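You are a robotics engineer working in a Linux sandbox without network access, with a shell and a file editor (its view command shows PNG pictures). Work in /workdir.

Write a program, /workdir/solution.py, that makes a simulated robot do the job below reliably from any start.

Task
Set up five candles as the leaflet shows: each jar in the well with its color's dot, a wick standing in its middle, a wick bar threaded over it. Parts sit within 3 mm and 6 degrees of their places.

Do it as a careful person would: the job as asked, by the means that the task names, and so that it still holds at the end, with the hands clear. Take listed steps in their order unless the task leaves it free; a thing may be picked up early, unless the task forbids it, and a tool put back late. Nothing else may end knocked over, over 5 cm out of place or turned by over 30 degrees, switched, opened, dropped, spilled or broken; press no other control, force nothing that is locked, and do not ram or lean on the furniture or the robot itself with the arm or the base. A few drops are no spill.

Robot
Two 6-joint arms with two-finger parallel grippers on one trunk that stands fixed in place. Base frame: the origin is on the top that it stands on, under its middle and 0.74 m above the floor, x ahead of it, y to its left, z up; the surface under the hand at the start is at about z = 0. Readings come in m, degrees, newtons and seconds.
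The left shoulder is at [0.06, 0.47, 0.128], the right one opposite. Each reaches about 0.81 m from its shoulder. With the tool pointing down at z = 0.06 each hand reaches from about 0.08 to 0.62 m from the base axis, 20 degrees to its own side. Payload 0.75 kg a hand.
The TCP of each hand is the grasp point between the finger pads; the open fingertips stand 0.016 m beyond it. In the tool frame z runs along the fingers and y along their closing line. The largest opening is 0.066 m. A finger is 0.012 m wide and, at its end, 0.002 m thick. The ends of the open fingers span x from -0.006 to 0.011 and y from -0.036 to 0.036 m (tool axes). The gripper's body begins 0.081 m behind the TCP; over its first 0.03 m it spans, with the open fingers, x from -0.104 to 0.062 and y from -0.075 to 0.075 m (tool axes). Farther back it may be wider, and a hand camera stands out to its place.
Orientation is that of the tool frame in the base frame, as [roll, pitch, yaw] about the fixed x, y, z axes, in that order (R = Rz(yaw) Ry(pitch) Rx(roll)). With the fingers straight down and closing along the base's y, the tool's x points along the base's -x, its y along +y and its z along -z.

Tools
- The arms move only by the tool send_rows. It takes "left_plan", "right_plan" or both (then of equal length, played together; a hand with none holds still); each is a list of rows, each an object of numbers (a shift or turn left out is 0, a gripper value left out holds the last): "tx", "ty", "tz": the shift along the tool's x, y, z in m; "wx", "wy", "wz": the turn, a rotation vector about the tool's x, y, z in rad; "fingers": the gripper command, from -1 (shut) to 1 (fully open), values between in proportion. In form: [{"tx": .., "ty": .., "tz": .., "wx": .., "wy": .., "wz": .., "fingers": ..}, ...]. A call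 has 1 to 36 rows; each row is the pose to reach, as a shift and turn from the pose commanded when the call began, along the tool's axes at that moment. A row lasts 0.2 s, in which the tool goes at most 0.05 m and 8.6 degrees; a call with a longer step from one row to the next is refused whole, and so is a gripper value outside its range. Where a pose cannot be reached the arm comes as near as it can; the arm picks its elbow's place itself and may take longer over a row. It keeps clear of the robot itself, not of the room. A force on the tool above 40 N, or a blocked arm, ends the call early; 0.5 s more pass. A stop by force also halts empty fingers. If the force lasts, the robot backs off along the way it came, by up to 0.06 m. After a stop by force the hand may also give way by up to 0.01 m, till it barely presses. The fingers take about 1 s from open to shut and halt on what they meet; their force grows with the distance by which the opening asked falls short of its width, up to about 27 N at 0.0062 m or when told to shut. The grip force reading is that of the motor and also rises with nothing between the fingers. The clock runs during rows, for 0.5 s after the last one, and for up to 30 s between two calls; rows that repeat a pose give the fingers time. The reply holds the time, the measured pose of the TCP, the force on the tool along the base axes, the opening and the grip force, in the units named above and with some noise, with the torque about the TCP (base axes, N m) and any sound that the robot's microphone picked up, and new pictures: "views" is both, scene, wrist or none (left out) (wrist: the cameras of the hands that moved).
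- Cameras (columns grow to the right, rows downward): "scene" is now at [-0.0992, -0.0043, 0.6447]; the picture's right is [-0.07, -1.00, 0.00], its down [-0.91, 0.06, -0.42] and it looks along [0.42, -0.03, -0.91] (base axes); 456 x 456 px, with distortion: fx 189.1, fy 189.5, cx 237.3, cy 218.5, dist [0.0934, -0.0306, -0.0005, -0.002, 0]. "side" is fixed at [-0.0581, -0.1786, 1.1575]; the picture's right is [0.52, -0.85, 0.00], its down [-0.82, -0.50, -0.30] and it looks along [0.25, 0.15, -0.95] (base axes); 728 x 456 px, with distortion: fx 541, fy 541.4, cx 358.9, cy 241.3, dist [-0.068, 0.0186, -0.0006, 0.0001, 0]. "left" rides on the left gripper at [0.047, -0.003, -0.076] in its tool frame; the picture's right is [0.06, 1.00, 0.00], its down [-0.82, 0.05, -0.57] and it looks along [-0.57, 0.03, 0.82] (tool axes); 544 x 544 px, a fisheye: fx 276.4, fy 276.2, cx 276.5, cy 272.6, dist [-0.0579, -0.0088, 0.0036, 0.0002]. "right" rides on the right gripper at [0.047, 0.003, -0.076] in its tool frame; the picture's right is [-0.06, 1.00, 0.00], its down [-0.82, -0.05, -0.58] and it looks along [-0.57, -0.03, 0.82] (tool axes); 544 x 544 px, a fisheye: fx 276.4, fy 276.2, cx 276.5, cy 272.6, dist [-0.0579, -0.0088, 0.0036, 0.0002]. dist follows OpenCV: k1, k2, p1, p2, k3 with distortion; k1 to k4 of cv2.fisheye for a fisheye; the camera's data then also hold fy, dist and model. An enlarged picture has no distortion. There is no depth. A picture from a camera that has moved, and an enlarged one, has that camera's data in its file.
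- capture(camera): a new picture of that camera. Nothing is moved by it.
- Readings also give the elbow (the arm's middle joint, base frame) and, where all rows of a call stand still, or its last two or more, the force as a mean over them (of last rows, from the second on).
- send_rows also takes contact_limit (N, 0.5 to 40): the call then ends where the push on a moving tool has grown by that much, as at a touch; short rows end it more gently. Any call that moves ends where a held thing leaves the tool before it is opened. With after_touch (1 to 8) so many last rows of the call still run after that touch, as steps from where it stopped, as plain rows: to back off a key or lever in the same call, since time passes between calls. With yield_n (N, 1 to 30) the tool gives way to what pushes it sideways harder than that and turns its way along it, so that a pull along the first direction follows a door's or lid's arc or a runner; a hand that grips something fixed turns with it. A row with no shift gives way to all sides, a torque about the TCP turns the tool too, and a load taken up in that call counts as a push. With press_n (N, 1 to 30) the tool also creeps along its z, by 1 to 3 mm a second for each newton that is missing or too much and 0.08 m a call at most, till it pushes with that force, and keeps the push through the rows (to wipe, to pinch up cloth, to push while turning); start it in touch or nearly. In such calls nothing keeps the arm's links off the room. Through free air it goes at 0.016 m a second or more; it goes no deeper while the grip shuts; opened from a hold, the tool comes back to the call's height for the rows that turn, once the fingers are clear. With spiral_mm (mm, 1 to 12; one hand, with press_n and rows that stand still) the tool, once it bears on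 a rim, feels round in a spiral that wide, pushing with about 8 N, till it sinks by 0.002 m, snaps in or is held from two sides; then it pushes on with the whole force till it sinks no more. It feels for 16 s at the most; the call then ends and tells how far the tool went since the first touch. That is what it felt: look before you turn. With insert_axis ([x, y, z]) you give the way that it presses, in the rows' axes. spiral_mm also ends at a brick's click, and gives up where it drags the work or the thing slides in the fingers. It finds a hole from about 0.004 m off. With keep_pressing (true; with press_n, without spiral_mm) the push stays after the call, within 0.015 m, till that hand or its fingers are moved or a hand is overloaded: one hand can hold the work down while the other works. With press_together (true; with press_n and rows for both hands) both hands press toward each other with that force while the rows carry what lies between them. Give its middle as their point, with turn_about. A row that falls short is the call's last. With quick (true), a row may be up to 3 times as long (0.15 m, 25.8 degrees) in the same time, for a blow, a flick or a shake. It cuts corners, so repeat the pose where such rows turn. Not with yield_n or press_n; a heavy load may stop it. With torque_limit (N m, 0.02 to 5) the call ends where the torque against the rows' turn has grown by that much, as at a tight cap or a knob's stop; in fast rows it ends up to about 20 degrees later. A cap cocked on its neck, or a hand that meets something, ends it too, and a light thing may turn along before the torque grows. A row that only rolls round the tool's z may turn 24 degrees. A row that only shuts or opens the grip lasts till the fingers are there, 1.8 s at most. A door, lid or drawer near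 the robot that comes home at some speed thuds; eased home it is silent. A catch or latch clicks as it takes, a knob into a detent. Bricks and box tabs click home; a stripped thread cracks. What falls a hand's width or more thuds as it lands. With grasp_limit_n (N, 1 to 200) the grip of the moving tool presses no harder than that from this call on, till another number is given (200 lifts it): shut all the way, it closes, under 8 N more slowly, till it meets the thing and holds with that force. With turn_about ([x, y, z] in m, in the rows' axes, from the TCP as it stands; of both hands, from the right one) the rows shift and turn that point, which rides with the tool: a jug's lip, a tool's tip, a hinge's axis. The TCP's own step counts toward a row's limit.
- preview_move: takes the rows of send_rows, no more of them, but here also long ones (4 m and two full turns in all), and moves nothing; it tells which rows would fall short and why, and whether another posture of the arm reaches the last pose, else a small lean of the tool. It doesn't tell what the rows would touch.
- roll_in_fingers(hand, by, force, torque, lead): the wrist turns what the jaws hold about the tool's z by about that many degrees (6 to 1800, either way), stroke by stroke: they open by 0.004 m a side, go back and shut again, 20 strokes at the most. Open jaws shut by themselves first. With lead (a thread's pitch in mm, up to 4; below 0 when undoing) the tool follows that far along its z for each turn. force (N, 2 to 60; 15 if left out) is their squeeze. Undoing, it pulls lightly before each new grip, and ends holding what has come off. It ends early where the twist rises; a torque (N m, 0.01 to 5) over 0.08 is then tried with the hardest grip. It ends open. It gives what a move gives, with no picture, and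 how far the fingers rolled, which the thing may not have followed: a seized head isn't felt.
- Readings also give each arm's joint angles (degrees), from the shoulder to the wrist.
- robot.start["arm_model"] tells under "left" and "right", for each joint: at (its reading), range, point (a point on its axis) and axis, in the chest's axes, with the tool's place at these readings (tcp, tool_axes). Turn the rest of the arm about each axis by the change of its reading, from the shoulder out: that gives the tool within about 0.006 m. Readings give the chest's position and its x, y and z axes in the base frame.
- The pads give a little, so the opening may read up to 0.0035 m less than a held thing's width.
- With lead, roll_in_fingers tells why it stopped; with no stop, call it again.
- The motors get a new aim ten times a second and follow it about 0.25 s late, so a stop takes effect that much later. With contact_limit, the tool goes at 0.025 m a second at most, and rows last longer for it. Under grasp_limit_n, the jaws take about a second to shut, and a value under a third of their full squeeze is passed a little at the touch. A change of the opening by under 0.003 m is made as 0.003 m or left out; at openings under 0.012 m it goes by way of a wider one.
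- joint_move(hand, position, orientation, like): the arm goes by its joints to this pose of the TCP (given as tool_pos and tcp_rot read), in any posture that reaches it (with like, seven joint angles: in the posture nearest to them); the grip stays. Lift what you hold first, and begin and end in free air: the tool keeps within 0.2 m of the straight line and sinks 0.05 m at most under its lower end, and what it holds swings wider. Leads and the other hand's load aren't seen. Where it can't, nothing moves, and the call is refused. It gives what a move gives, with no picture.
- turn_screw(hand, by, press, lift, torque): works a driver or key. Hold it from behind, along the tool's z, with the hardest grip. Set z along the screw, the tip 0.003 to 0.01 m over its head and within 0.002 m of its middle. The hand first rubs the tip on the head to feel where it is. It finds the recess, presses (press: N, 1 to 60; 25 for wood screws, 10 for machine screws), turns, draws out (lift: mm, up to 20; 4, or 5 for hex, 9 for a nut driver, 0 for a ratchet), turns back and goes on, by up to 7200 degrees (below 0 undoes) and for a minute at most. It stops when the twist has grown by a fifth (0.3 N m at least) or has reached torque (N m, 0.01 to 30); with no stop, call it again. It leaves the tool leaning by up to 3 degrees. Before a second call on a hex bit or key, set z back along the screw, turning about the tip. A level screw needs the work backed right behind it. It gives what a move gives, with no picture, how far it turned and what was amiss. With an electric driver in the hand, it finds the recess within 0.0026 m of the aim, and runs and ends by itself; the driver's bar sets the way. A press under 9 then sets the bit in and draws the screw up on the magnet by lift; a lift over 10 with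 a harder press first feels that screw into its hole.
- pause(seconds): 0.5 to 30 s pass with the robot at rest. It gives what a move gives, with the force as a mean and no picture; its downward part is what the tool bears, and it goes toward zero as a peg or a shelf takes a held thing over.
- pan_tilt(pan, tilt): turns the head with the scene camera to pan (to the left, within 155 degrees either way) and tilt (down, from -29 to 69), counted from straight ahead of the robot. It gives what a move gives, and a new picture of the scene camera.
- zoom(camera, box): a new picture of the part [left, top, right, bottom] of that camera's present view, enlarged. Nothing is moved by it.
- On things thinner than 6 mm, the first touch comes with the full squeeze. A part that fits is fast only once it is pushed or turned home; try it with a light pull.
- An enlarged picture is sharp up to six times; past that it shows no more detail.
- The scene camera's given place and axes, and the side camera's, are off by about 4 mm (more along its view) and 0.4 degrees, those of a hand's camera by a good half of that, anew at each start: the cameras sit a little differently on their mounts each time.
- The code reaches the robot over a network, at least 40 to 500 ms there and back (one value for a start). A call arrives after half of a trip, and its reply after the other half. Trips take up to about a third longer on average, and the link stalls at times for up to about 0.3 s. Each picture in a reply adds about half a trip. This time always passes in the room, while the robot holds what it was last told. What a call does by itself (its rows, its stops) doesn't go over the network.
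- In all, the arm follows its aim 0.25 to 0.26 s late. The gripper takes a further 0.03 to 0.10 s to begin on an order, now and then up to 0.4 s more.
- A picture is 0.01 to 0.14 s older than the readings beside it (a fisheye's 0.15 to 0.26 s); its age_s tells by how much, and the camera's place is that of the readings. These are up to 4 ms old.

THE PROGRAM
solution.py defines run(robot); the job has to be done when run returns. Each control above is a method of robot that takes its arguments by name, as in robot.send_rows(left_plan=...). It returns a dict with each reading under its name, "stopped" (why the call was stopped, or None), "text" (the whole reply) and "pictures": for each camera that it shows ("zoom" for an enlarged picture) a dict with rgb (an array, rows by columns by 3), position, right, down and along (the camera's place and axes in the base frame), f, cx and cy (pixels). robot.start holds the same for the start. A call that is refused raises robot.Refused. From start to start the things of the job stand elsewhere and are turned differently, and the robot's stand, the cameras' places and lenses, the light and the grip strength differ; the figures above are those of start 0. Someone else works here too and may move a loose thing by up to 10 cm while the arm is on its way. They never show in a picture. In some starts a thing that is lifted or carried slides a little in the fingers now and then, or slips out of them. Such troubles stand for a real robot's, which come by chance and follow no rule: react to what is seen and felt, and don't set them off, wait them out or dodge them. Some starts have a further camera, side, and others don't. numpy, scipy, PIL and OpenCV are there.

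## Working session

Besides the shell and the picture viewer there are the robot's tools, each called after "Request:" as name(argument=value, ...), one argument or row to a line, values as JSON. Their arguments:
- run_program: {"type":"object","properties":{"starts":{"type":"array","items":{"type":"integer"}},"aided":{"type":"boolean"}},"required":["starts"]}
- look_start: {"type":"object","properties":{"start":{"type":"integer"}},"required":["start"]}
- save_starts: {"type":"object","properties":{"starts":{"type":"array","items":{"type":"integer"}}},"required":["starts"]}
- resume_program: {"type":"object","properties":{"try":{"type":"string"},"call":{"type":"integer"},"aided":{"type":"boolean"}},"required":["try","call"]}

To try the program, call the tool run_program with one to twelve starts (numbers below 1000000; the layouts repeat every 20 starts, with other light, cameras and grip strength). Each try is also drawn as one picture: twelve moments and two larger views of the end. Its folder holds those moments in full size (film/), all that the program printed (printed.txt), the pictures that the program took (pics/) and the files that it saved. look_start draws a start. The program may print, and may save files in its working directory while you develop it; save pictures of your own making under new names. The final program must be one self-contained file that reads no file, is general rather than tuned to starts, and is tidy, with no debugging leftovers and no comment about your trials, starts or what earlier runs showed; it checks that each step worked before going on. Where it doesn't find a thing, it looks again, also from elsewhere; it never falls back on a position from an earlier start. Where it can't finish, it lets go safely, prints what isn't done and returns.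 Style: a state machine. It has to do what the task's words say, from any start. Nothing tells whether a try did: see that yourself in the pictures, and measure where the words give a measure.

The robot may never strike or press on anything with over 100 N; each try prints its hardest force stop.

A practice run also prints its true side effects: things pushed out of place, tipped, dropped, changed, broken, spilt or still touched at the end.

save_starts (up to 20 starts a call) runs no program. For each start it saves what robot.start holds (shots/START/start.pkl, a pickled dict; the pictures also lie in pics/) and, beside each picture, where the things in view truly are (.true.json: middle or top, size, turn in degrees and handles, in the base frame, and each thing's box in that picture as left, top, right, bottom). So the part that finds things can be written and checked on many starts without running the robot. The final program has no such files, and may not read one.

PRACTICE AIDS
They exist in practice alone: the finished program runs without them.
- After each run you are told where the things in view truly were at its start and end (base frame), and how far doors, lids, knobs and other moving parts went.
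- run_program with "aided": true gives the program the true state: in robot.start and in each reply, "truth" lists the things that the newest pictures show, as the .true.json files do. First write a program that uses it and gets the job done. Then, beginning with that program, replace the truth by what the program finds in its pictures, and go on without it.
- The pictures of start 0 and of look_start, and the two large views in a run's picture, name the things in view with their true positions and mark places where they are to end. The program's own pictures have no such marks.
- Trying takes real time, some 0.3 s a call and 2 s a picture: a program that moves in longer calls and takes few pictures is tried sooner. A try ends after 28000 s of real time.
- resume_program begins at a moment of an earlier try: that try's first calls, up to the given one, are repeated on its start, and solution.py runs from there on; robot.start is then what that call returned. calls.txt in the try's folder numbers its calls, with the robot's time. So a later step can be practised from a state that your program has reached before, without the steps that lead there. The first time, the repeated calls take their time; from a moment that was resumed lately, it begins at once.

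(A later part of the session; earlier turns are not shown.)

```bash
cd /workdir && ls dev tmp && wc -l dev/*.py && cat dev/p1_*.py dev/p2_*.py
```

```text
dev:
arm0.py
base.py
build.sh
g.py
kin.py
p1_geometry.py
p2_view.py
p3_parts.py
p4_hand.py
p5_arm.py
p6_things.py
p7_job.py
rec.py
v0.py
x_exp.py
x_ramp.py

tmp:
a.png
a1.py
a10.py
a11.py
a12.py
a13.py
a2.py
a3.py
a4.py
a5.py
a6.py
a7.py
a8.py
a9.py
b.png
dev_023
ds.py
dv.py
jl.py
m1.py
m10.py
m11.py
m2.py
m3.py
m4.py
m5.py
m6.py
m7.py
m8.py
m9.py
mont.py
plan.py
plot.py
pnp.pkl
sc0.png
sc1.png
sc2.png
sc3.png
show.py
t1.py
t10.py
t11.py
t12.py
t13.py
t14.py
t15.py
t2.py
t3.py
t4.py
t5.py
t6.py
t7.py
t8.py
t9.py
tr.py
truth.py
util.py
   58 dev/arm0.py
   49 dev/base.py
   27 dev/g.py
   57 dev/kin.py
  120 dev/p1_geometry.py
  230 dev/p2_view.py
  156 dev/p3_parts.py
   38 dev/p4_hand.py
  268 dev/p5_arm.py
  184 dev/p6_things.py
  391 dev/p7_job.py
   22 dev/rec.py
  124 dev/v0.py
   51 dev/x_exp.py
   27 dev/x_ramp.py
 1802 total
"""Sets up five candles: the jars in their wells, a wick in each jar, a bar over each wick."""
import copy
from collections import Counter

import cv2
import numpy as np
from scipy.spatial.transform import Rotation

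# Sizes of the parts, in metres.
SLATE_TOP, SLATE_NEAR, SLATE_FAR, SLATE_HALF = 0.018, -0.058, 0.046, 0.21
WELL_R, WELL_PITCH, WELL_FLOOR = 0.02865, 0.082, 0.009
DOT_X, DOT_R = -0.044, 0.008
JAR_R, JAR_INNER, JAR_H, JAR_FLOOR = 0.0277, 0.02435, 0.062, 0.007
WICK_R, WICK_H, TAB_R, TAB_H = 0.00185, 0.09, 0.01, 0.002
HOLDER_L, HOLDER_W, HOLDER_H, HOLDER_PITCH, HOLDER_FLOOR = 0.105, 0.02, 0.012, 0.04, 0.006
BAR_L, BAR_W, BAR_H, BAR_FOOT, HOLE_R = 0.038, 0.008, 0.016, 0.005, 0.0029
LEAFLET_L, LEAFLET_W, LEAFLET_H = 0.21, 0.097, 0.265

# Ranges of hue, saturation and value.
PAINTS = {'red': ((-14, 18), (0.42, 1), (0.2, 1)), 'yellow': ((36, 66), (0.46, 1), (0.3, 1)),
          'green': ((115, 150), (0.36, 1), (0.2, 1)), 'blue': ((203, 233), (0.42, 1), (0.2, 1)),
          'purple': ((238, 290), (0.3, 1), (0.2, 1)), 'light wood': ((26, 68), (0.09, 0.46), (0.62, 1)),
          'dark wood': ((12, 40), (0.2, 0.6), (0.2, 0.62)), 'white': ((0, 360), (0, 0.14), (0.74, 1)),
          'table': ((125, 178), (0.1, 0.36), (0.3, 1))}
SLATE_GREY = (0.51, 0.57, 0.65)
COLOURS = ('red', 'yellow', 'green', 'blue', 'purple')

TABLE_AREA = np.array([(-0.06, -0.76), (0.70, 0.56)])
UP = np.array([0.0, 0.0, 1.0])
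DOWN = np.diag([-1.0, 1.0, -1.0])


# ---------------------------------------------------------------- geometry

def unit(v):
    v = np.asarray(v, float)
    return v / np.maximum(np.linalg.norm(v, axis=-1, keepdims=True), 1e-12)


def turn(vector):
    return cv2.Rodrigues(np.asarray(vector, float))[0]


def turn_of(R):
    return Rotation.from_matrix(R).as_rotvec()


def about(axis, degrees):
    return turn(np.radians(degrees) * np.eye(3)['xyz'.index(axis)])


def pose(p=(0, 0, 0), R=np.eye(3)):
    T = np.eye(4)
    T[:3, :3], T[:3, 3] = R, p
    return T


def twist(x):
    return pose(x[:3], turn(x[3:]))


def twist_of(T):
    return np.r_[T[:3, 3], turn_of(T[:3, :3])]


def inv(T):
    return pose(-T[:3, :3].T @ T[:3, 3], T[:3, :3].T)


def apply(T, points):
    return np.asarray(points, float) @ T[:3, :3].T + T[:3, 3]


def way(T, goal):
    """The shift and the turn from a pose to another, along and about the base's axes."""
    return np.r_[goal[:3, 3] - T[:3, 3], turn_of(goal[:3, :3] @ T[:3, :3].T)]


def raised(T, height):
    return pose((0, 0, height)) @ T


def heading(v):
    return np.degrees(np.arctan2(v[1], v[0]))


def wrap(degrees, period=360):
    return (degrees + period / 2) % period - period / 2


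def lean(T):
    """The angle between a frame's z axis and the vertical, in degrees."""
    return np.degrees(np.arccos(np.clip(T[2, 2], -1, 1)))


def upright(T):
    """The frame turned the shortest way to have its z axis vertical."""
    axis = np.cross(T[:3, 2], UP)
    return pose(T[:3, 3], turn(unit(axis) * np.radians(lean(T))) @ T[:3, :3])


def on_level(T, height=0.0):
    """The frame stood upright on a level plane."""
    return pose((*T[:2, 3], height), upright(T)[:3, :3])


def apart(a, b):
    """The horizontal distance between two points."""
    return float(np.hypot(a[0] - b[0], a[1] - b[1]))


def grid(*axes):
    return np.stack(np.meshgrid(*axes, indexing='ij'), -1).reshape(-1, len(axes))


def tool_pose(p, yaw=0.0, tilt=0.0):
    """Fingers down and leaning by tilt toward the heading yaw, the camera behind them."""
    return pose(p, about('z', yaw) @ about('y', -tilt) @ DOWN)


# ---------------------------------------------------------------- pictures

class View:
    """A picture, its lens and the pose T of its camera."""

    def __init__(self, picture):
        self.rgb = np.asarray(picture['rgb'], np.float32)
        self.smooth = cv2.GaussianBlur(self.rgb, (0, 0), 0.8)
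        axes = np.column_stack([picture['right'], picture['down'], picture['along']])
        self.given = pose(picture['position'], Rotation.from_matrix(axes).as_matrix())
        self.T = self.given
        self.f = np.array([picture['f'], picture.get('fy', picture['f'])])
        self.c = np.array([picture['cx'], picture['cy']])
        self.model, self.dist = picture.get('model'), picture.get('dist')
        self.usable = np.zeros(self.rgb.shape[:2], np.uint8)
        self.usable[2:-2, 2:-2] = 1
        if self.model == 'fisheye':
            rows, columns = np.indices(self.usable.shape)
            self.usable[np.hypot(columns - self.c[0], rows - self.c[1]) > 0.96 * self.f[0]] = 0

    def project(self, points):
        """The pixels of points given in the camera's frame."""
        x, y, z = np.moveaxis(np.asarray(points, float), -1, 0)
        if self.model == 'fisheye':
            r = np.maximum(np.hypot(x, y), 1e-9)
            angle = np.minimum(np.arctan2(r, z), 1.6)
            gain = angle * np.polyval(np.r_[self.dist[::-1], 1], angle ** 2) / r
            u, v = x * gain, y * gain
        else:
            u, v = x / np.maximum(z, 1e-3), y / np.maximum(z, 1e-3)
            if self.model:
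                k1, k2, p1, p2, k3 = self.dist
                s = np.minimum(u * u + v * v, 3.0)
                gain = 1 + s * (k1 + s * (k2 + s * k3))
                u, v = (u * gain + 2 * p1 * u * v + p2 * (s + 2 * u * u),
                        v * gain + p1 * (s + 2 * v * v) + 2 * p2 * u * v)
        return np.stack([u, v], -1) * self.f + self.c

    def pixels(self, points):
        return self.project(apply(inv(self.T), points))

    def sees(self, uv):
        return sample(self.usable, uv, cv2.INTER_NEAREST) > 0

    def paint(self, name):
        """1 where the picture has the named colour, else 0."""
        hue, saturation, value = cv2.split(cv2.cvtColor(self.smooth / 255, cv2.COLOR_RGB2HSV))
        (hue0, hue1), (saturation0, saturation1), (value0, value1) = PAINTS[name]
        return (((hue - hue0) % 360 <= hue1 - hue0) & (saturation >= saturation0) & (saturation <= saturation1)
                & (value >= value0) & (value <= value1) & (self.usable > 0)).astype(np.float32)

    def tinted(self):
        """The view with the slate's grey taken out, so that only coloured things have edges."""
        view, grey = copy.copy(self), unit(SLATE_GREY).astype(np.float32)
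        view.smooth = self.smooth - (self.smooth @ grey)[..., None] * grey
        return view

    def without(self, bodies, margin=3):
        """The view that leaves out of account what lies behind the hulls of some sets of points."""
        view = copy.copy(self)
        view.usable = self.usable.copy()
        for points in bodies:
            points = apply(inv(self.T), points)
            if points[:, 2].max() > 0.01:
                hull = cv2.convexHull(np.clip(self.project(points), -5000, 5000).astype(np.int32))
                cv2.fillConvexPoly(view.usable, hull, 0)
                cv2.polylines(view.usable, [hull], True, 0, 2 * margin)
        return view


def sample(image, uv, mode=cv2.INTER_LINEAR):
    flat = np.asarray(uv, np.float32).reshape(-1, 2)
    rows = np.resize(flat, (len(flat) // 1000 + 1, 1000, 2))
    values = cv2.remap(image, rows, None, mode).reshape((-1,) + image.shape[2:])
    return values[:len(flat)].reshape(np.shape(uv)[:-1] + image.shape[2:])


def edge_field(image, usable, blur):
    """How surely an edge runs through each pixel, as a vector at twice the edge's angle."""
    gx, gy = cv2.Sobel(image, -1, 1, 0) / 8, cv2.Sobel(image, -1, 0, 1) / 8
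    a, b = (gx * gx - gy * gy).sum(-1), 2 * (gx * gy).sum(-1)
    weight = cv2.erode(usable.astype(np.uint8), np.ones((3, 3))) / (np.hypot(a, b) + 16)
    return cv2.GaussianBlur(np.dstack([a * weight, b * weight]), (0, 0), blur)


def doubled(normals):
    return np.c_[normals[:, 0] ** 2 - normals[:, 1] ** 2, 2 * normals[:, 0] * normals[:, 1]]


class Overhead:
    """The level plane at height z as a view shows it; rows run along x, columns along y."""

    def __init__(self, view, z, step):
        self.step = step
        xs, ys = (np.arange(*TABLE_AREA[:, i], step) for i in (0, 1))
        self.points = grid(xs, ys, [z]).reshape(len(xs), len(ys), 3)
        self.uv = view.pixels(self.points)
        self.usable = view.sees(self.uv)

    def take(self, image):
        return sample(image, self.uv)

    def gather(self, field, points, weights):
        """At each place, the weighted sum of the field at the points that lie so far from it."""
        cells = np.rint(points[:, :2] / self.step).astype(int)
        half = np.abs(cells).max(0)
        kernel = np.zeros(2 * half + 1, np.float32)
        np.add.at(kernel, tuple((cells + half).T), weights)
        return cv2.filter2D(field.astype(np.float32), -1, kernel, borderType=cv2.BORDER_CONSTANT)

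    def peaks(self, score, yaws, least, spacing, most):
        """The poses on the table at which score(yaw), a map, is highest."""
        maps = np.array([score(yaw) for yaw in yaws])
        best, found = maps.max(0), []
        while len(found) < most and best.max() > least:
            cell = np.unravel_index(np.argmax(best), best.shape)
            found.append(pose(self.points[cell] * (1, 1, 0), about('z', yaws[np.argmax(maps[:, cell[0], cell[1]])])))
            best[np.linalg.norm(self.points - self.points[cell], axis=-1) < spacing] = -1
        return found


# ---------------------------------------------------------------- fitting outlines to pictures
# An outline is a function of the eye's place in the thing's own frame.
# It gives the points on the edges to be seen from there, and the edges' directions.

def ring(centre, radius, count, start=0.0, end=2 * np.pi):
    angles = start + (np.arange(count) + 0.5) / count * (end - start)
    out = np.c_[np.cos(angles), np.sin(angles), np.zeros(count)]
    return np.asarray(centre) + radius * out, np.cross(UP, out)


def line(a, b, count):
    a, b = np.asarray(a, float), np.asarray(b, float)
    return a + (np.arange(count)[:, None] + 0.5) / count * (b - a), np.tile(unit(b - a), (count, 1))


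def join(edges):
    return np.vstack([e[0] for e in edges]), np.vstack([e[1] for e in edges])


def seen_from(origin, outline):
    """An outline in a frame that is shifted to the origin given."""
    def shifted(eye):
        points, tangents = outline(eye + origin)
        return points - origin, tangents
    return shifted


def linearise(view, T, outline):
    """The outline's pixels, their normals, and how the pixels move with a twist of T."""
    M = inv(view.T) @ T
    points, tangents = outline(inv(M)[:3, 3])
    uv = view.project(apply(M, points))
    along = unit(view.project(apply(M, points + 1e-4 * tangents)) - uv)
    slopes = [(view.project(apply(M @ twist(e), points)) - uv) / 1e-5 for e in np.eye(6) * 1e-5]
    return uv, np.c_[-along[:, 1], along[:, 0]], np.stack(slopes, -1)


def nearest_edges(view, uv, normals, reach):
    """How far along each normal an edge lies, how much it counts, and whether the place is in sight."""
    steps = np.arange(-reach - 1, reach + 1.01, 0.5)
    across = uv[:, None] + steps[None, :, None] * normals[:, None]
    along = np.c_[normals[:, 1], -normals[:, 0]][:, None]
    profile = sum(sample(view.smooth, across + k * along) for k in (-1, 0, 1)) / 3
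    slope = np.linalg.norm(profile[:, 2:] - profile[:, :-2], axis=-1)
    slope *= view.sees(across[:, 1:-1])
    before, here, after = slope[:, :-2], slope[:, 1:-1], slope[:, 2:]
    peak = (here >= before) & (here > after) & (here > 2) & (before > 0) & (after > 0)
    k = np.argmax(np.sqrt(here) * peak * np.exp(-0.5 * (steps[2:-2] / reach) ** 2), 1)
    i = np.arange(len(k))
    a, b, c = before[i, k], here[i, k], after[i, k]
    weight = peak[i, k] * np.minimum(b / 10, 1)
    offset = steps[k + 2] + 0.25 * (a - c) / np.minimum(a - 2 * b + c, -1e-6)
    return np.where(weight > 0, offset, 0), weight, view.sees(uv)


class Fit:
    """The pose T near a guess at which an outline lies on the edges in a view.

    spread tells how far the guess may be off, along and about the thing's axes.
    """

    def __init__(self, view, guess, outline, spread, reaches=(6, 4, 3, 2, 2), start=None):
        self.T = guess if start is None else start
        prior = np.diag(1 / np.asarray(spread, float) ** 2)
        for reach in reaches:
            uv, normals, slopes = linearise(view, self.T, outline)
            offset, weight, self.seen = nearest_edges(view, uv, normals, reach)
            A, x, moved = np.einsum('ni,nij->nj', normals, slopes), np.zeros(6), twist_of(inv(guess) @ self.T)
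            for scale in np.geomspace(reach, max(reach / 4, 0.6), 6):
                w = weight / (1 + ((offset - A @ x) / scale) ** 2) ** 2
                self.information = A.T @ (A * w[:, None])
                x = np.linalg.solve(self.information + prior, A.T @ (w * offset) - prior @ moved)
            self.T = self.T @ twist(x)
        self.matched = (weight > 0) & (np.abs(offset - A @ x) < 1) & self.seen
        self.quality = self.matched.sum() / max(self.seen.sum(), 0.3 * len(uv))

    @property
    def place(self):
        return self.T[:3, 3]


def locate(view, guesses, outline, spread, moves, tries=1, blur=1.2, reaches=(3, 3, 2, 2)):
    """The best of the fits that start from those twists of some guesses which lay the outline best on edges."""
    field, starts = edge_field(view.smooth, view.usable, blur), []
    for guess in np.reshape(guesses, (-1, 4, 4)):
        uv, normals, slopes = linearise(view, guess, outline)
        wanted = doubled(normals) / len(uv)
        scores = np.concatenate([(sample(field, uv + np.einsum('nij,kj->kni', slopes, part)) * wanted).sum((1, 2))
                                 for part in np.array_split(moves, 1 + len(moves) // 1000)])
        across = np.einsum('ni,nij->nj', normals, slopes)
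        metric = across.T @ across / len(across)
        for _ in range(tries):
            best = moves[np.argmax(scores)]
            starts.append((scores.max(), guess, guess @ twist(best)))
            scores[((moves - best) @ metric * (moves - best)).sum(1) < blur ** 2] = -np.inf
    starts.sort(key=lambda item: -item[0])
    return best_of(Fit(view, guess, outline, spread, reaches, start) for _, guess, start in starts[:tries])


def best_of(fits):
    return max(fits, key=lambda fit: fit.quality)


def twists(**ranges):
    """All twists with shifts x, y, z and turns rx, ry, rz in given ranges: the reach to either side, the step."""
    axes = [ranges.get(name, (0, 1)) for name in ('x', 'y', 'z', 'rx', 'ry', 'rz')]
    return grid(*[step * np.arange(-round(reach / step), round(reach / step) + 1) for reach, step in axes])
```

```bash
cd /workdir && cat dev/p3_*.py dev/p4_*.py
```

```text
# ---------------------------------------------------------------- the parts' looks

def well_place(index):
    return np.array([0, (2 - index) * WELL_PITCH, SLATE_TOP])


def slate_outline(eye):
    edges = []
    for index in range(5):
        edges += [ring(well_place(index), WELL_R, 48), ring(well_place(index) + (DOT_X, 0, 0), DOT_R, 20)]
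    corners = np.array([(SLATE_NEAR, -SLATE_HALF, SLATE_TOP), (SLATE_FAR, -SLATE_HALF, SLATE_TOP),
                        (SLATE_FAR, SLATE_HALF, SLATE_TOP), (SLATE_NEAR, SLATE_HALF, SLATE_TOP)])
    for a, b in zip(corners, np.roll(corners, -1, 0)):
        if (eye - a) @ np.cross(b - a, UP) < 0:
            edges.append(line(a, b, int(np.linalg.norm(b - a) / 0.006)))
    return join(edges)


def flanks(eye, radius, low, high, count):
    """The two edges of an upright cylinder, and the angles between which it faces the eye."""
    middle, half = np.arctan2(eye[1], eye[0]), np.arccos(radius / max(np.hypot(eye[0], eye[1]), radius))
    feet = [radius * np.array([np.cos(a), np.sin(a), 0]) for a in (middle - half, middle + half)]
    return [line(p + low * UP, p + high * UP, count) for p in feet], (middle - half, middle + half)


def bevel(eye, one, other, count, arc=()):
    """The outer edge of a band between two rings, each given by its radius and height."""
    (a, tangents), (b, _) = (ring(z * UP, radius, count, *arc) for radius, z in (one, other))
    outward = np.cross(tangents, eye - a) * np.sign(eye[2] - one[1])
    return np.where((outward * (a - b)).sum(1, keepdims=True) > 0, a, b), tangents


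def jar_outline(eye, sunk=False):
    """sunk: the jar stands in a well, which hides its heel."""
    lip, heel = ((JAR_R - 0.0008, JAR_H), (JAR_R, JAR_H - 0.001)), ((JAR_R - 0.0013, 0), (JAR_R, 0.0019))
    sides, facing = flanks(eye, JAR_R, 0.014 if sunk else 0.004, JAR_H - 0.012, 12)
    if eye[2] > JAR_H + 0.01:
        edges = [bevel(eye, *lip, 48), ring(JAR_H * UP, JAR_INNER, 48)]
    else:
        edges = [bevel(eye, *lip, 32, facing)]
    if np.hypot(eye[0], eye[1]) > 1.15 * JAR_R:
        edges += sides
        if not sunk:
            edges.append(bevel(eye, *heel, 32, facing) if eye[2] > -0.01 else bevel(eye, *heel, 48))
    return join(edges)


def wick_outline(eye, threaded=False):
    """threaded: a bar hides all but the wick's top."""
    tip = (WICK_H - WICK_R) * UP
    across = unit(np.cross(UP, eye - tip))
    facing = np.column_stack([across, unit(np.cross(eye - tip, across)), unit(eye - tip)])
    points, tangents = ring((0, 0, 0), WICK_R, 10, 0, np.pi)
    edges = [(tip + points @ facing.T, tangents @ facing.T)]
    if np.hypot(eye[0], eye[1]) > 0.012:
        edges += flanks(eye, WICK_R, WICK_H - 0.022 if threaded else 0.014, WICK_H - 0.004, 16)[0]
    if not threaded:
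        behind = np.arctan2(-eye[1], -eye[0])
        edges.append(ring(TAB_H * UP, TAB_R, 24, behind + 0.45, behind + 2 * np.pi - 0.45))
    return join(edges)


def bar_outline(eye):
    edges = [ring(BAR_H * UP, HOLE_R, 12)]
    for side in (-1, 1):
        x, y = side * BAR_L, side * BAR_W
        edges += [line((-BAR_L, y, BAR_H), (BAR_L, y, BAR_H), 24), line((x, -BAR_W, BAR_H), (x, BAR_W, BAR_H), 8)]
        if side * eye[1] > BAR_W + 0.25 * eye[2]:
            edges.append(line((-0.027, y, BAR_FOOT), (0.027, y, BAR_FOOT), 12))
        if side * eye[0] > BAR_L + 0.25 * eye[2]:
            edges.append(line((x, -BAR_W, 0), (x, BAR_W, 0), 6))
    return join(edges)


def holder_outline(eye):
    corners = np.array([(-1, -1, 1), (1, -1, 1), (1, 1, 1), (-1, 1, 1)]) * (HOLDER_L, HOLDER_W, HOLDER_H)
    edges = []
    for a, b in zip(corners, np.roll(corners, -1, 0)):
        drop = HOLDER_H * UP if (eye - a) @ np.cross(b - a, UP) > 0 else 0
        edges.append(line(a - drop, b - drop, int(np.linalg.norm(b - a) / 0.005)))
    return join(edges)


# ---------------------------------------------------------------- finding things in a picture

def find_slate(view):
    plane, (points, tangents) = Overhead(view, SLATE_TOP, 0.002), slate_outline(UP)
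    field = edge_field(plane.take(view.smooth), plane.usable, 1.2)

    def score(yaw):
        R = about('z', yaw)
        wanted = doubled(tangents @ R.T * (1, -1, 0)) / len(points)
        return sum(plane.gather(field[..., k], points @ R.T, wanted[:, k]) for k in (0, 1))

    return [Fit(view, guess, slate_outline, [0.01, 0.01, 0.005, 0.007, 0.007, 0.05])
            for guess in plane.peaks(score, range(-40, 41, 2), 0.05, 1, 1)]


def find_blobs(view, colour):
    """The places on the table where the picture has a jar's colour all through a jar's room."""
    painted = view.paint(colour) + 0.45 * (view.usable == 0)
    planes = [Overhead(view, z, 0.002) for z in (0.004, JAR_H / 2, JAR_H - 0.004)]
    field = np.mean([plane.take(painted) for plane in planes], 0)
    disc = grid(*[np.arange(-JAR_R, JAR_R, 0.002)] * 2)
    disc = disc[np.hypot(*disc.T) < JAR_R]
    return planes[0].peaks(lambda yaw: planes[0].gather(field, disc, 1 / len(disc)), [0], 0.55, 0.05, 3)


def find_blocks(view, paint, size, outline, most, base=0.0):
    """Fits of an oblong thing of one colour, of the given half length, half width and height."""
    length, width, height = size
    plane = Overhead(view, base + 0.7 * height, 0.002)
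    field = plane.take(view.paint(paint))
    points = grid(*[np.arange(-half - 0.016, half + 0.016, 0.001) for half in (length, width)], [0])
    beyond = np.maximum(np.abs(points[:, 0]) - length, np.abs(points[:, 1]) - width)
    weights = (beyond < 0) / (beyond < 0).sum() - (beyond > 0.005) / (beyond > 0.005).sum()
    guesses = plane.peaks(lambda yaw: plane.gather(field, points @ about('z', yaw).T, weights),
                          np.arange(0, 180, 0.2 / length), 0.42, 0.03, most)
    moves = twists(x=(0.006, 0.001), y=(0.006, 0.001), rz=(0.005 / length, 0.00125 / length))
    return [locate(view, raised(guess, base), outline, [0.01, 0.01, 0.002, 0.005, 0.005, 0.2], moves, 2)
            for guess in guesses]


def find_holder(view):
    return find_blocks(view, 'dark wood', (HOLDER_L, HOLDER_W, HOLDER_H), holder_outline, 1)


def thin_lines(view):
    """1 where the picture has a pale line as thin as a wick, else 0."""
    size = 2 * int(2.5 * WICK_R * view.f[0] / view.T[2, 3]) + 3
    pale = cv2.GaussianBlur(view.rgb, (0, 0), 0.5).min(-1)
    return ((cv2.morphologyEx(pale, cv2.MORPH_TOPHAT, np.ones((size, size))) > 22) * view.usable).astype(np.float32)


def stem_seen(view, T):
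    """How much of the stem of a wick near the pose T the picture shows."""
    steps = np.arange(-0.003, 0.0031, 0.0005)
    stems = grid(steps, steps, np.linspace(0.015, WICK_H - 0.003, 20)).reshape(-1, 20, 3)
    return sample(thin_lines(view), view.pixels(apply(T, stems))).mean(1).max()


def find_leaflets(view):
    """Poses of the standing leaflets, from the white foot of their front."""
    plane = Overhead(view, 0, 0.004)
    white, table = plane.take(view.paint('white')), plane.take(view.paint('table'))
    along, ends = np.arange(-LEAFLET_L, LEAFLET_L, 0.002), np.r_[-0.24:-0.218:0.002, 0.22:0.242:0.002]
    strips = [(white, grid([0.004, 0.008], along, [0]), 0.5), (table, grid([-0.012, -0.008], along, [0]), 0.5),
              (white, grid([0.004, 0.008], ends, [0]), -0.2)]

    def score(yaw):
        return sum(plane.gather(field, points @ about('z', yaw).T, weight / len(points))
                   for field, points, weight in strips)

    return [T @ pose((LEAFLET_W, 0, 0)) for T in plane.peaks(score, range(-30, 31), 0.62, 0.3, 2)]


# ---------------------------------------------------------------- the hand's shape, in the tool frame
# A finger's points are given in millimetres, their y counted outward from its tip's inner face.

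FULL_OPENING = 0.066
FINGER_EDGES = [((7.1, 0.1, 16.8), (-0.9, 0.1, 16.8), 5), ((-1.9, 0.1, 16.8), (-19.1, 4.9, -33.2), 20),
                ((8.1, 2.0, 16.8), (14.4, 14.4, -13.2), 14)]
FINGER_BLADE = [(8.1, 0, 16.8), (8.1, 2, 16.8), (-1.9, 0, 16.8), (14.4, 14.4, -13.2), (21, 27.5, -45),
                (-10.5, 2.5, -8), (-19.1, 4.9, -33.2), (-27.5, 7.2, -58), (0, 6, -60)]
FINGER_ROOT = [(29, 6, -49), (31, 22, -50), (23, 26, -58), (26, 5.5, -57), (-18, 6.5, -70), (10, 34, -69)]


def on_finger(points, opening, side):
    return (np.asarray(points) / 1000 + (0, opening / 2, 0)) * (1, side, 1)


def finger_outline(opening):
    return join([line(*on_finger((a, b), opening, side), count) for a, b, count in FINGER_EDGES for side in (-1, 1)])


def hand_hulls(opening):
    """Convex pieces that cover what a hand's camera sees of the hand."""
    rail = grid([-0.02, 0.02], np.linspace(-0.075, 0.075, 7), [-0.068, -0.09])
    return [rail] + [on_finger(piece, opening, side) for piece in (FINGER_BLADE, FINGER_ROOT) for side in (-1, 1)]


def hand_points(opening):
    """Points on the outside of the hand."""
    finger = [(x, y, z) for z in (16.8, 8, 0, -10, -20, -32, -45, -58)
              for x in (-2 - 0.34 * (16.8 - z), 3, 30 if z < -40 else 8 + 0.21 * (16.8 - z))
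              for y in (0.1 * (16.8 - z), 2 + 0.41 * (16.8 - z))]
    body = [grid([-0.035, -0.012, 0.01, 0.03], np.linspace(-0.075, 0.075, 11), [-0.07]),
            grid([-0.035, 0.03], np.linspace(-0.075, 0.075, 5), [-0.1, -0.13]),
            grid([0.045, 0.062], [-0.014, 0, 0.014], [-0.068, -0.095]),
            grid([-0.106, -0.085, -0.06], [-0.024, 0, 0.024], [-0.081, -0.11, -0.14]),
            grid([-0.04, 0.04], [-0.04, 0.04], [-0.16, -0.2])]
    return np.vstack([on_finger(finger, opening, side) for side in (-1, 1)] + body)
```

```bash
cd /workdir && cat dev/p5_*.py dev/rec.py dev/build.sh
```

```text
# ---------------------------------------------------------------- an arm

class Trouble(Exception):
    """A step did not work."""


class Arm:
    """One arm. Its poses are true ones: the readings, corrected by what its camera has seen of the slate."""

    JOINTS = [0, 1, 3, 4, 5, 6]
    ROW_KEYS = ('tx', 'ty', 'tz', 'wx', 'wy', 'wz')
    # Joint offsets, the shift of the base, the shift and the turn of the camera on its mount.
    ERROR_SPREAD = np.r_[np.radians([1.5, 1.5, 1.5, 3, 3, 3]), 0.006, 0.006, 0.002, [0.002] * 3, [0.004] * 3]

    def __init__(self, robot, side):
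        self.robot, self.side = robot, side
        self.sign = 1 if side == 'left' else -1
        model, chest = robot.start['arm_model'][side], np.array(robot.start['chest position'])
        self.q0 = np.radians(model['at'])[self.JOINTS]
        self.limits = np.radians(model['range'])[self.JOINTS]
        self.points = np.array(model['point'])[self.JOINTS] + chest
        self.axes = unit(np.array(model['axis'])[self.JOINTS])
        self.home = pose(model['tcp'] + chest, Rotation.from_matrix(np.transpose(model['tool_axes'])).as_matrix())
        self.shoulder = self.points[1]
        self.read(robot.start)
        self.aim, self.stopped = self.q, False
        self.nominal_mount = inv(self.forward(self.q)) @ View(robot.capture(camera=side)['pictures'][side]).given
        self.errors, self.expected_errors = np.zeros(15), np.zeros(15)
        self.error_spread = self.ERROR_SPREAD.copy()
        self.sightings, self.drift = [], np.eye(4)
        self.learned_lag = np.zeros((2, 6))

    def chain(self, q):
        """The tool's pose and the joints' axes and points at the angles q, by the arm's nominal model."""
        T, axes, points = np.eye(4), [], []
        for axis, point, angle in zip(self.axes, self.points, q - self.q0):
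            axes.append(T[:3, :3] @ axis)
            points.append(apply(T, point))
            R = turn(axis * angle)
            T = T @ pose(point - R @ point, R)
        return T @ self.home, np.array(axes), np.array(points)

    def forward(self, q):
        return self.chain(q)[0]

    def inverse(self, goal, q):
        for _ in range(20):
            T, axes, points = self.chain(q)
            J, miss = np.vstack([np.cross(axes, T[:3, 3] - points).T, axes.T]), way(T, goal)
            if np.abs(miss).max() < 1e-5:
                return q
            step = np.linalg.solve(J.T @ J + 1e-8 * np.eye(6), J.T @ miss)
            q = q + step / max(1, np.abs(step).max() / 0.4)
        return None

    def true(self, q, errors=None):
        if errors is None:
            return self.drift @ self.true(q, self.errors)
        return pose(errors[6:9]) @ self.forward(q + errors[:6])

    def mount(self, errors=None):
        errors = self.errors if errors is None else errors
        return pose(errors[9:12], turn(errors[12:])) @ self.nominal_mount

    @property
    def tool(self):
        return self.true(self.q)

    def stretch(self, T):
        return np.linalg.norm(apply(T, (0, 0, -0.2)) - self.shoulder)

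    def drawn_in(self, T):
        """The pose moved toward the shoulder as far as is needed to reach it."""
        while self.stretch(T) > 0.582 and apart(T[:3, 3], self.shoulder) > 0.3:
            T = pose(0.005 * unit((self.shoulder - apply(T, (0, 0, -0.2))) * (1, 1, 0))) @ T
        return T

    def solve(self, T, near=None):
        """The joint readings at which the tool is truly at T, or None if it can't be."""
        if not 0.14 < self.stretch(T) < 0.592:
            return None
        if near is None:
            waist = -self.sign * heading(apply(T, (0, 0, -0.2)) - self.shoulder)
            near = np.radians([waist, 10, 90, 0, 80, wrap(waist + self.sign * heading(-T[:3, 0]))])
        q = self.inverse(pose(-self.errors[6:9]) @ inv(self.drift) @ T, near + self.errors[:6])
        if q is None:
            return None
        q = q - self.errors[:6]
        margin, wrist_bend = np.minimum(q - self.limits[:, 0], self.limits[:, 1] - q).min(), q[4]
        return q if margin > np.radians(4) and wrist_bend > np.radians(12) else None

    def read(self, reply):
        self.angles = reply[self.side + '_joint angles']
        self.opening = reply[self.side + '_opening']
        turned = Rotation.from_euler('xyz', reply[self.side + '_tcp_rot'], degrees=True).as_matrix()
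        coarse = np.radians(self.angles)[self.JOINTS]
        fine = self.inverse(pose(reply[self.side + '_tool_pos'], turned), coarse)
        self.q = coarse if fine is None else fine

    # -- its camera

    def view(self, picture):
        view = View(picture)
        q = self.inverse(view.given @ inv(self.nominal_mount), self.q)
        self.q = view.q = self.q if q is None else q
        view.T = self.tool @ self.mount()
        return view

    def look(self):
        return self.view(self.robot.capture(camera=self.side)['pictures'][self.side])

    def past_hand(self, view):
        """The view without what the hand hides."""
        return view.without([apply(self.tool, hull) for hull in hand_hulls(self.opening)])

    def find_mount(self):
        """Measures from the look of its own fingers how the camera sits on the hand."""
        view = View(self.robot.capture(camera=self.side)['pictures'][self.side])
        view.T, edges = self.nominal_mount, finger_outline(self.opening)
        moves = twists(x=(0.009, 0.001), y=(0.009, 0.001), z=(0.009, 0.001))
        fit = locate(view, np.eye(4), lambda eye: edges, [0.01] * 3 + [0.004] * 3, moves, 3, 2, (6, 4, 3, 2, 2))
        if fit.quality > 0.6:
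            self.expected_errors[9:] = self.errors[9:] = twist_of(inv(fit.T))
            self.error_spread[9:12] = 0.0003

    def learn(self, view, fit, slate):
        """Refines the arm's errors with a fit of the slate, whose place is known, to a view."""
        covariance = np.linalg.inv(fit.information / 0.25 + np.eye(6)) + np.diag([0.0005] * 3 + [0.002] * 3) ** 2
        weight = np.linalg.cholesky(np.linalg.inv(covariance)).T
        self.sightings.append((view.q, inv(view.T) @ fit.T, weight, slate))

        def misses(errors):
            return np.array([w @ twist_of(inv(known) @ self.true(q, errors) @ self.mount(errors) @ seen)
                             for q, seen, w, known in self.sightings[-30:]])

        prior = 1 / self.error_spread ** 2
        for _ in range(2):
            miss = misses(self.errors)
            J = np.stack([(misses(self.errors + e) - miss) / 1e-5 for e in np.eye(15) * 1e-5], -1)
            trust = 1 / (1 + (miss ** 2).sum(1) / 30) if len(miss) > 3 else np.ones(len(miss))
            H = np.einsum('n,nki,nkj->ij', trust, J, J) + np.diag(prior)
            g = np.einsum('n,nki,nk->i', trust, J, miss) + prior * (self.errors - self.expected_errors)
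            self.errors = self.errors - np.linalg.solve(H, g)
        return self.true(view.q) @ self.mount() @ self.sightings[-1][1]

    # -- its moves

    def lag(self, q):
        """By how much an aim must lead each joint to move it down (row 0) and up (row 1)."""
        T, axes, points = self.chain(q)
        moment = 0.85 * points[2] + 1.45 * points[4] + 0.08 * T[:3, 2] - 2.3 * points[1]
        load = axes[1] @ np.cross(moment, -UP)
        return np.radians([[-0.12, -0.65 - 2.2 * load, -0.72, -0.15, -0.2, -0.2],
                           [0.12, -0.2 * load, 0.1, 0.15, 0.12, 0.2]]) + self.learned_lag

    def anchor(self):
        """Sets the command to a known pose where the arm is: at the start and after a stop it is not known."""
        aim = self.q + self.lag(self.q).mean(0)
        T = self.forward(aim)
        orientation = Rotation.from_matrix(T[:3, :3]).as_euler('xyz', degrees=True).tolist()
        self.read(self.robot.joint_move(hand=self.side, position=T[:3, 3].tolist(),
                                        orientation=orientation, like=self.angles))
        self.aim, self.stopped = aim, False

    def send(self, aims, opening=None):
        """Commands a row for each of the joint aims."""
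        rows, last = [], self.aim
        for aim in aims:
            step = twist_of(inv(self.forward(last)) @ self.forward(aim))
            count = int(max(np.linalg.norm(step[:3]) / 0.04, np.linalg.norm(step[3:]) / 0.13)) + 1
            rows += [last + (aim - last) * (k + 1) / count for k in range(count)]
            last = aim
        while rows:
            count = next((k for k, q in enumerate(rows[:36]) if np.abs(q - self.aim).sum() > 2.6), 36)
            part, rows = rows[:count], rows[count:]
            start = inv(self.forward(self.aim))
            plan = [dict(zip(self.ROW_KEYS, twist_of(start @ self.forward(q)).tolist())) for q in part]
            if opening is not None:
                plan[0]['fingers'] = 2 * opening / FULL_OPENING - 1
            reply = self.robot.send_rows(**{self.side + '_plan': plan})
            self.read(reply)
            self.aim = part[-1]
            self.robot.note('sent', self.side, self.aim, self.q)
            if reply['stopped'] or 'as far as the arm can' in reply['text']:
                self.aim, self.stopped = self.q, True
                raise Trouble(reply['stopped'] or 'out of reach')

    def path(self, goals, step):
        """The joint readings along straight lines through the goals."""
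        path = [self.q]
        for goal in goals:
            start, end = path[-1], self.solve(goal)
            if end is None:
                raise Trouble('out of reach')
            origin = self.true(start)[:3, 3]
            count = int(max(np.linalg.norm(goal[:3, 3] - origin) / step, np.abs(end - start).max() / 0.11)) + 1
            for t in np.arange(1, count + 1) / count:
                q = start + t * (end - start)
                straight = self.solve(pose(origin + t * (goal[:3, 3] - origin), self.true(q)[:3, :3]), q)
                path.append(q if straight is None else straight)
        return path

    def move(self, *goals, speed=0.12, opening=None):
        """Goes through the goals, leading each joint by its friction, and eases into the last."""
        path = self.path(goals, 0.2 * speed)
        aims, lead = [], self.aim - self.q
        for last, q in zip(path, path[1:]):
            low, high = self.lag(q)
            lead = np.where(q - last > 3e-4, high, np.where(last - q > 3e-4, low, lead))
            aims.append(q + lead)
        before = ([self.aim] + aims)[-2]
        aims[-1:] = [before + t * (aims[-1] - before) for t in (0.5, 0.8, 0.95, 1, 1)]
        self.send(aims, opening)
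        return path[-1] - path[-2], lead

    def learn_lag(self, step, lead):
        """Takes to heart how far the joints that made a step in free air are behind their aims."""
        surprise = np.clip(self.aim - self.q - lead, -0.006, 0.006)
        self.learned_lag[(step > 0).astype(int), range(6)] += 0.35 * (np.abs(step) > 3e-4) * surprise

    def levers(self, point):
        """How a point on the tool moves with each joint."""
        T, axes, points = self.chain(self.q + self.errors[:6])
        return np.cross(axes, apply(T, point) - points).T

    def step(self, step, shares=(0.5, 1, 1)):
        """Turns some joints by a little, and lets the others rest in the middle of their friction."""
        lag = self.lag(self.q)
        lead = np.where(step > 0, lag[1], lag[0])
        rest = np.where([0, 1, 1, 0, 0, 0], self.q + lag.mean(0), self.aim)
        change = np.where(step != 0, self.q + step + lead, rest) - self.aim
        self.send([self.aim + share * change for share in shares])
        return step, lead

    def sink(self, depth, point):
        """Lowers a point on the tool by the shoulder alone, which strays least."""
        self.step(np.eye(6)[1] * depth / -self.levers(point)[2, 1], (0.3, 0.55, 0.75, 0.9, 1, 1, 1))

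    def miss(self, goal, held, above):
        """The way from the frame held to a pose; from above, the way that will be left after sinking."""
        miss = way(self.tool @ held, goal)
        if above:
            arc = self.levers(held[:3, 3])[:, 1]
            miss[:3] += above * UP - arc * (1, 1, 0) * miss[2] / arc[2]
        return miss

    def settle(self, goal, held=np.eye(4), above=0.0, within=0.001, height=0.002, tries=8):
        """Brings the frame held, given in the tool's frame, to a pose or so far above it, in free air."""
        for attempt in range(tries + 1):
            miss = self.miss(goal, held, above)
            self.robot.note('settle', attempt, miss)
            aside, level = np.hypot(*miss[:2]), abs(miss[2]) < height and np.linalg.norm(miss[3:]) < 0.03
            if level and aside < within:
                return True
            if attempt == tries:
                return False
            if level and aside < 0.004:
                levers, step = self.levers(held[:3, 3])[:2], np.zeros(6)
                step[[0, 4]] = np.linalg.solve(levers[:, [0, 4]], miss[:2])
                self.learn_lag(*self.step(step * (np.linalg.norm(levers * step, axis=0) > 0.0003)))
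            else:
                T = pose(apply(self.tool, held[:3, 3]) + miss[:3], goal[:3, :3]) @ inv(held)
                self.learn_lag(*self.move(*([raised(T, 0.009)] if miss[2] > -0.005 else []), T, speed=0.03))

    def grip(self, opening):
        self.send([self.aim] * 2, opening)




import pickle as _pickle, traceback as _tb
class Recorder:
    def __init__(self, robot):
        self._robot, self._log, self.start, self.Refused = robot, [], robot.start, robot.Refused
        self._log.append(('start', {}, dict(robot.start)))
    def __getattr__(self, name):
        def call(**k):
            try: r = getattr(self._robot, name)(**k)
            except self.Refused as e:
                self._log.append((name, k, str(e))); raise
            self._log.append((name, k, {**r, 'pictures': {c: {a: b for a, b in p.items() if a != 'rgb'} for c, p in (r.get('pictures') or {}).items()}}))
            return r
        return call
    def note(self, *a): self._log.append(('note', {}, a))
_inner = run
def run(robot):
    r = Recorder(robot)
    try: _inner(r)
    except Exception: print(_tb.format_exc()[-900:])
    finally: _pickle.dump(r._log, open('log.pkl', 'wb'))
#!/bin/sh
cd /workdir/dev; cat p[1-9]_*.py $1 rec.py > ../solution.py; python3 -m py_compile ../solution.py
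```

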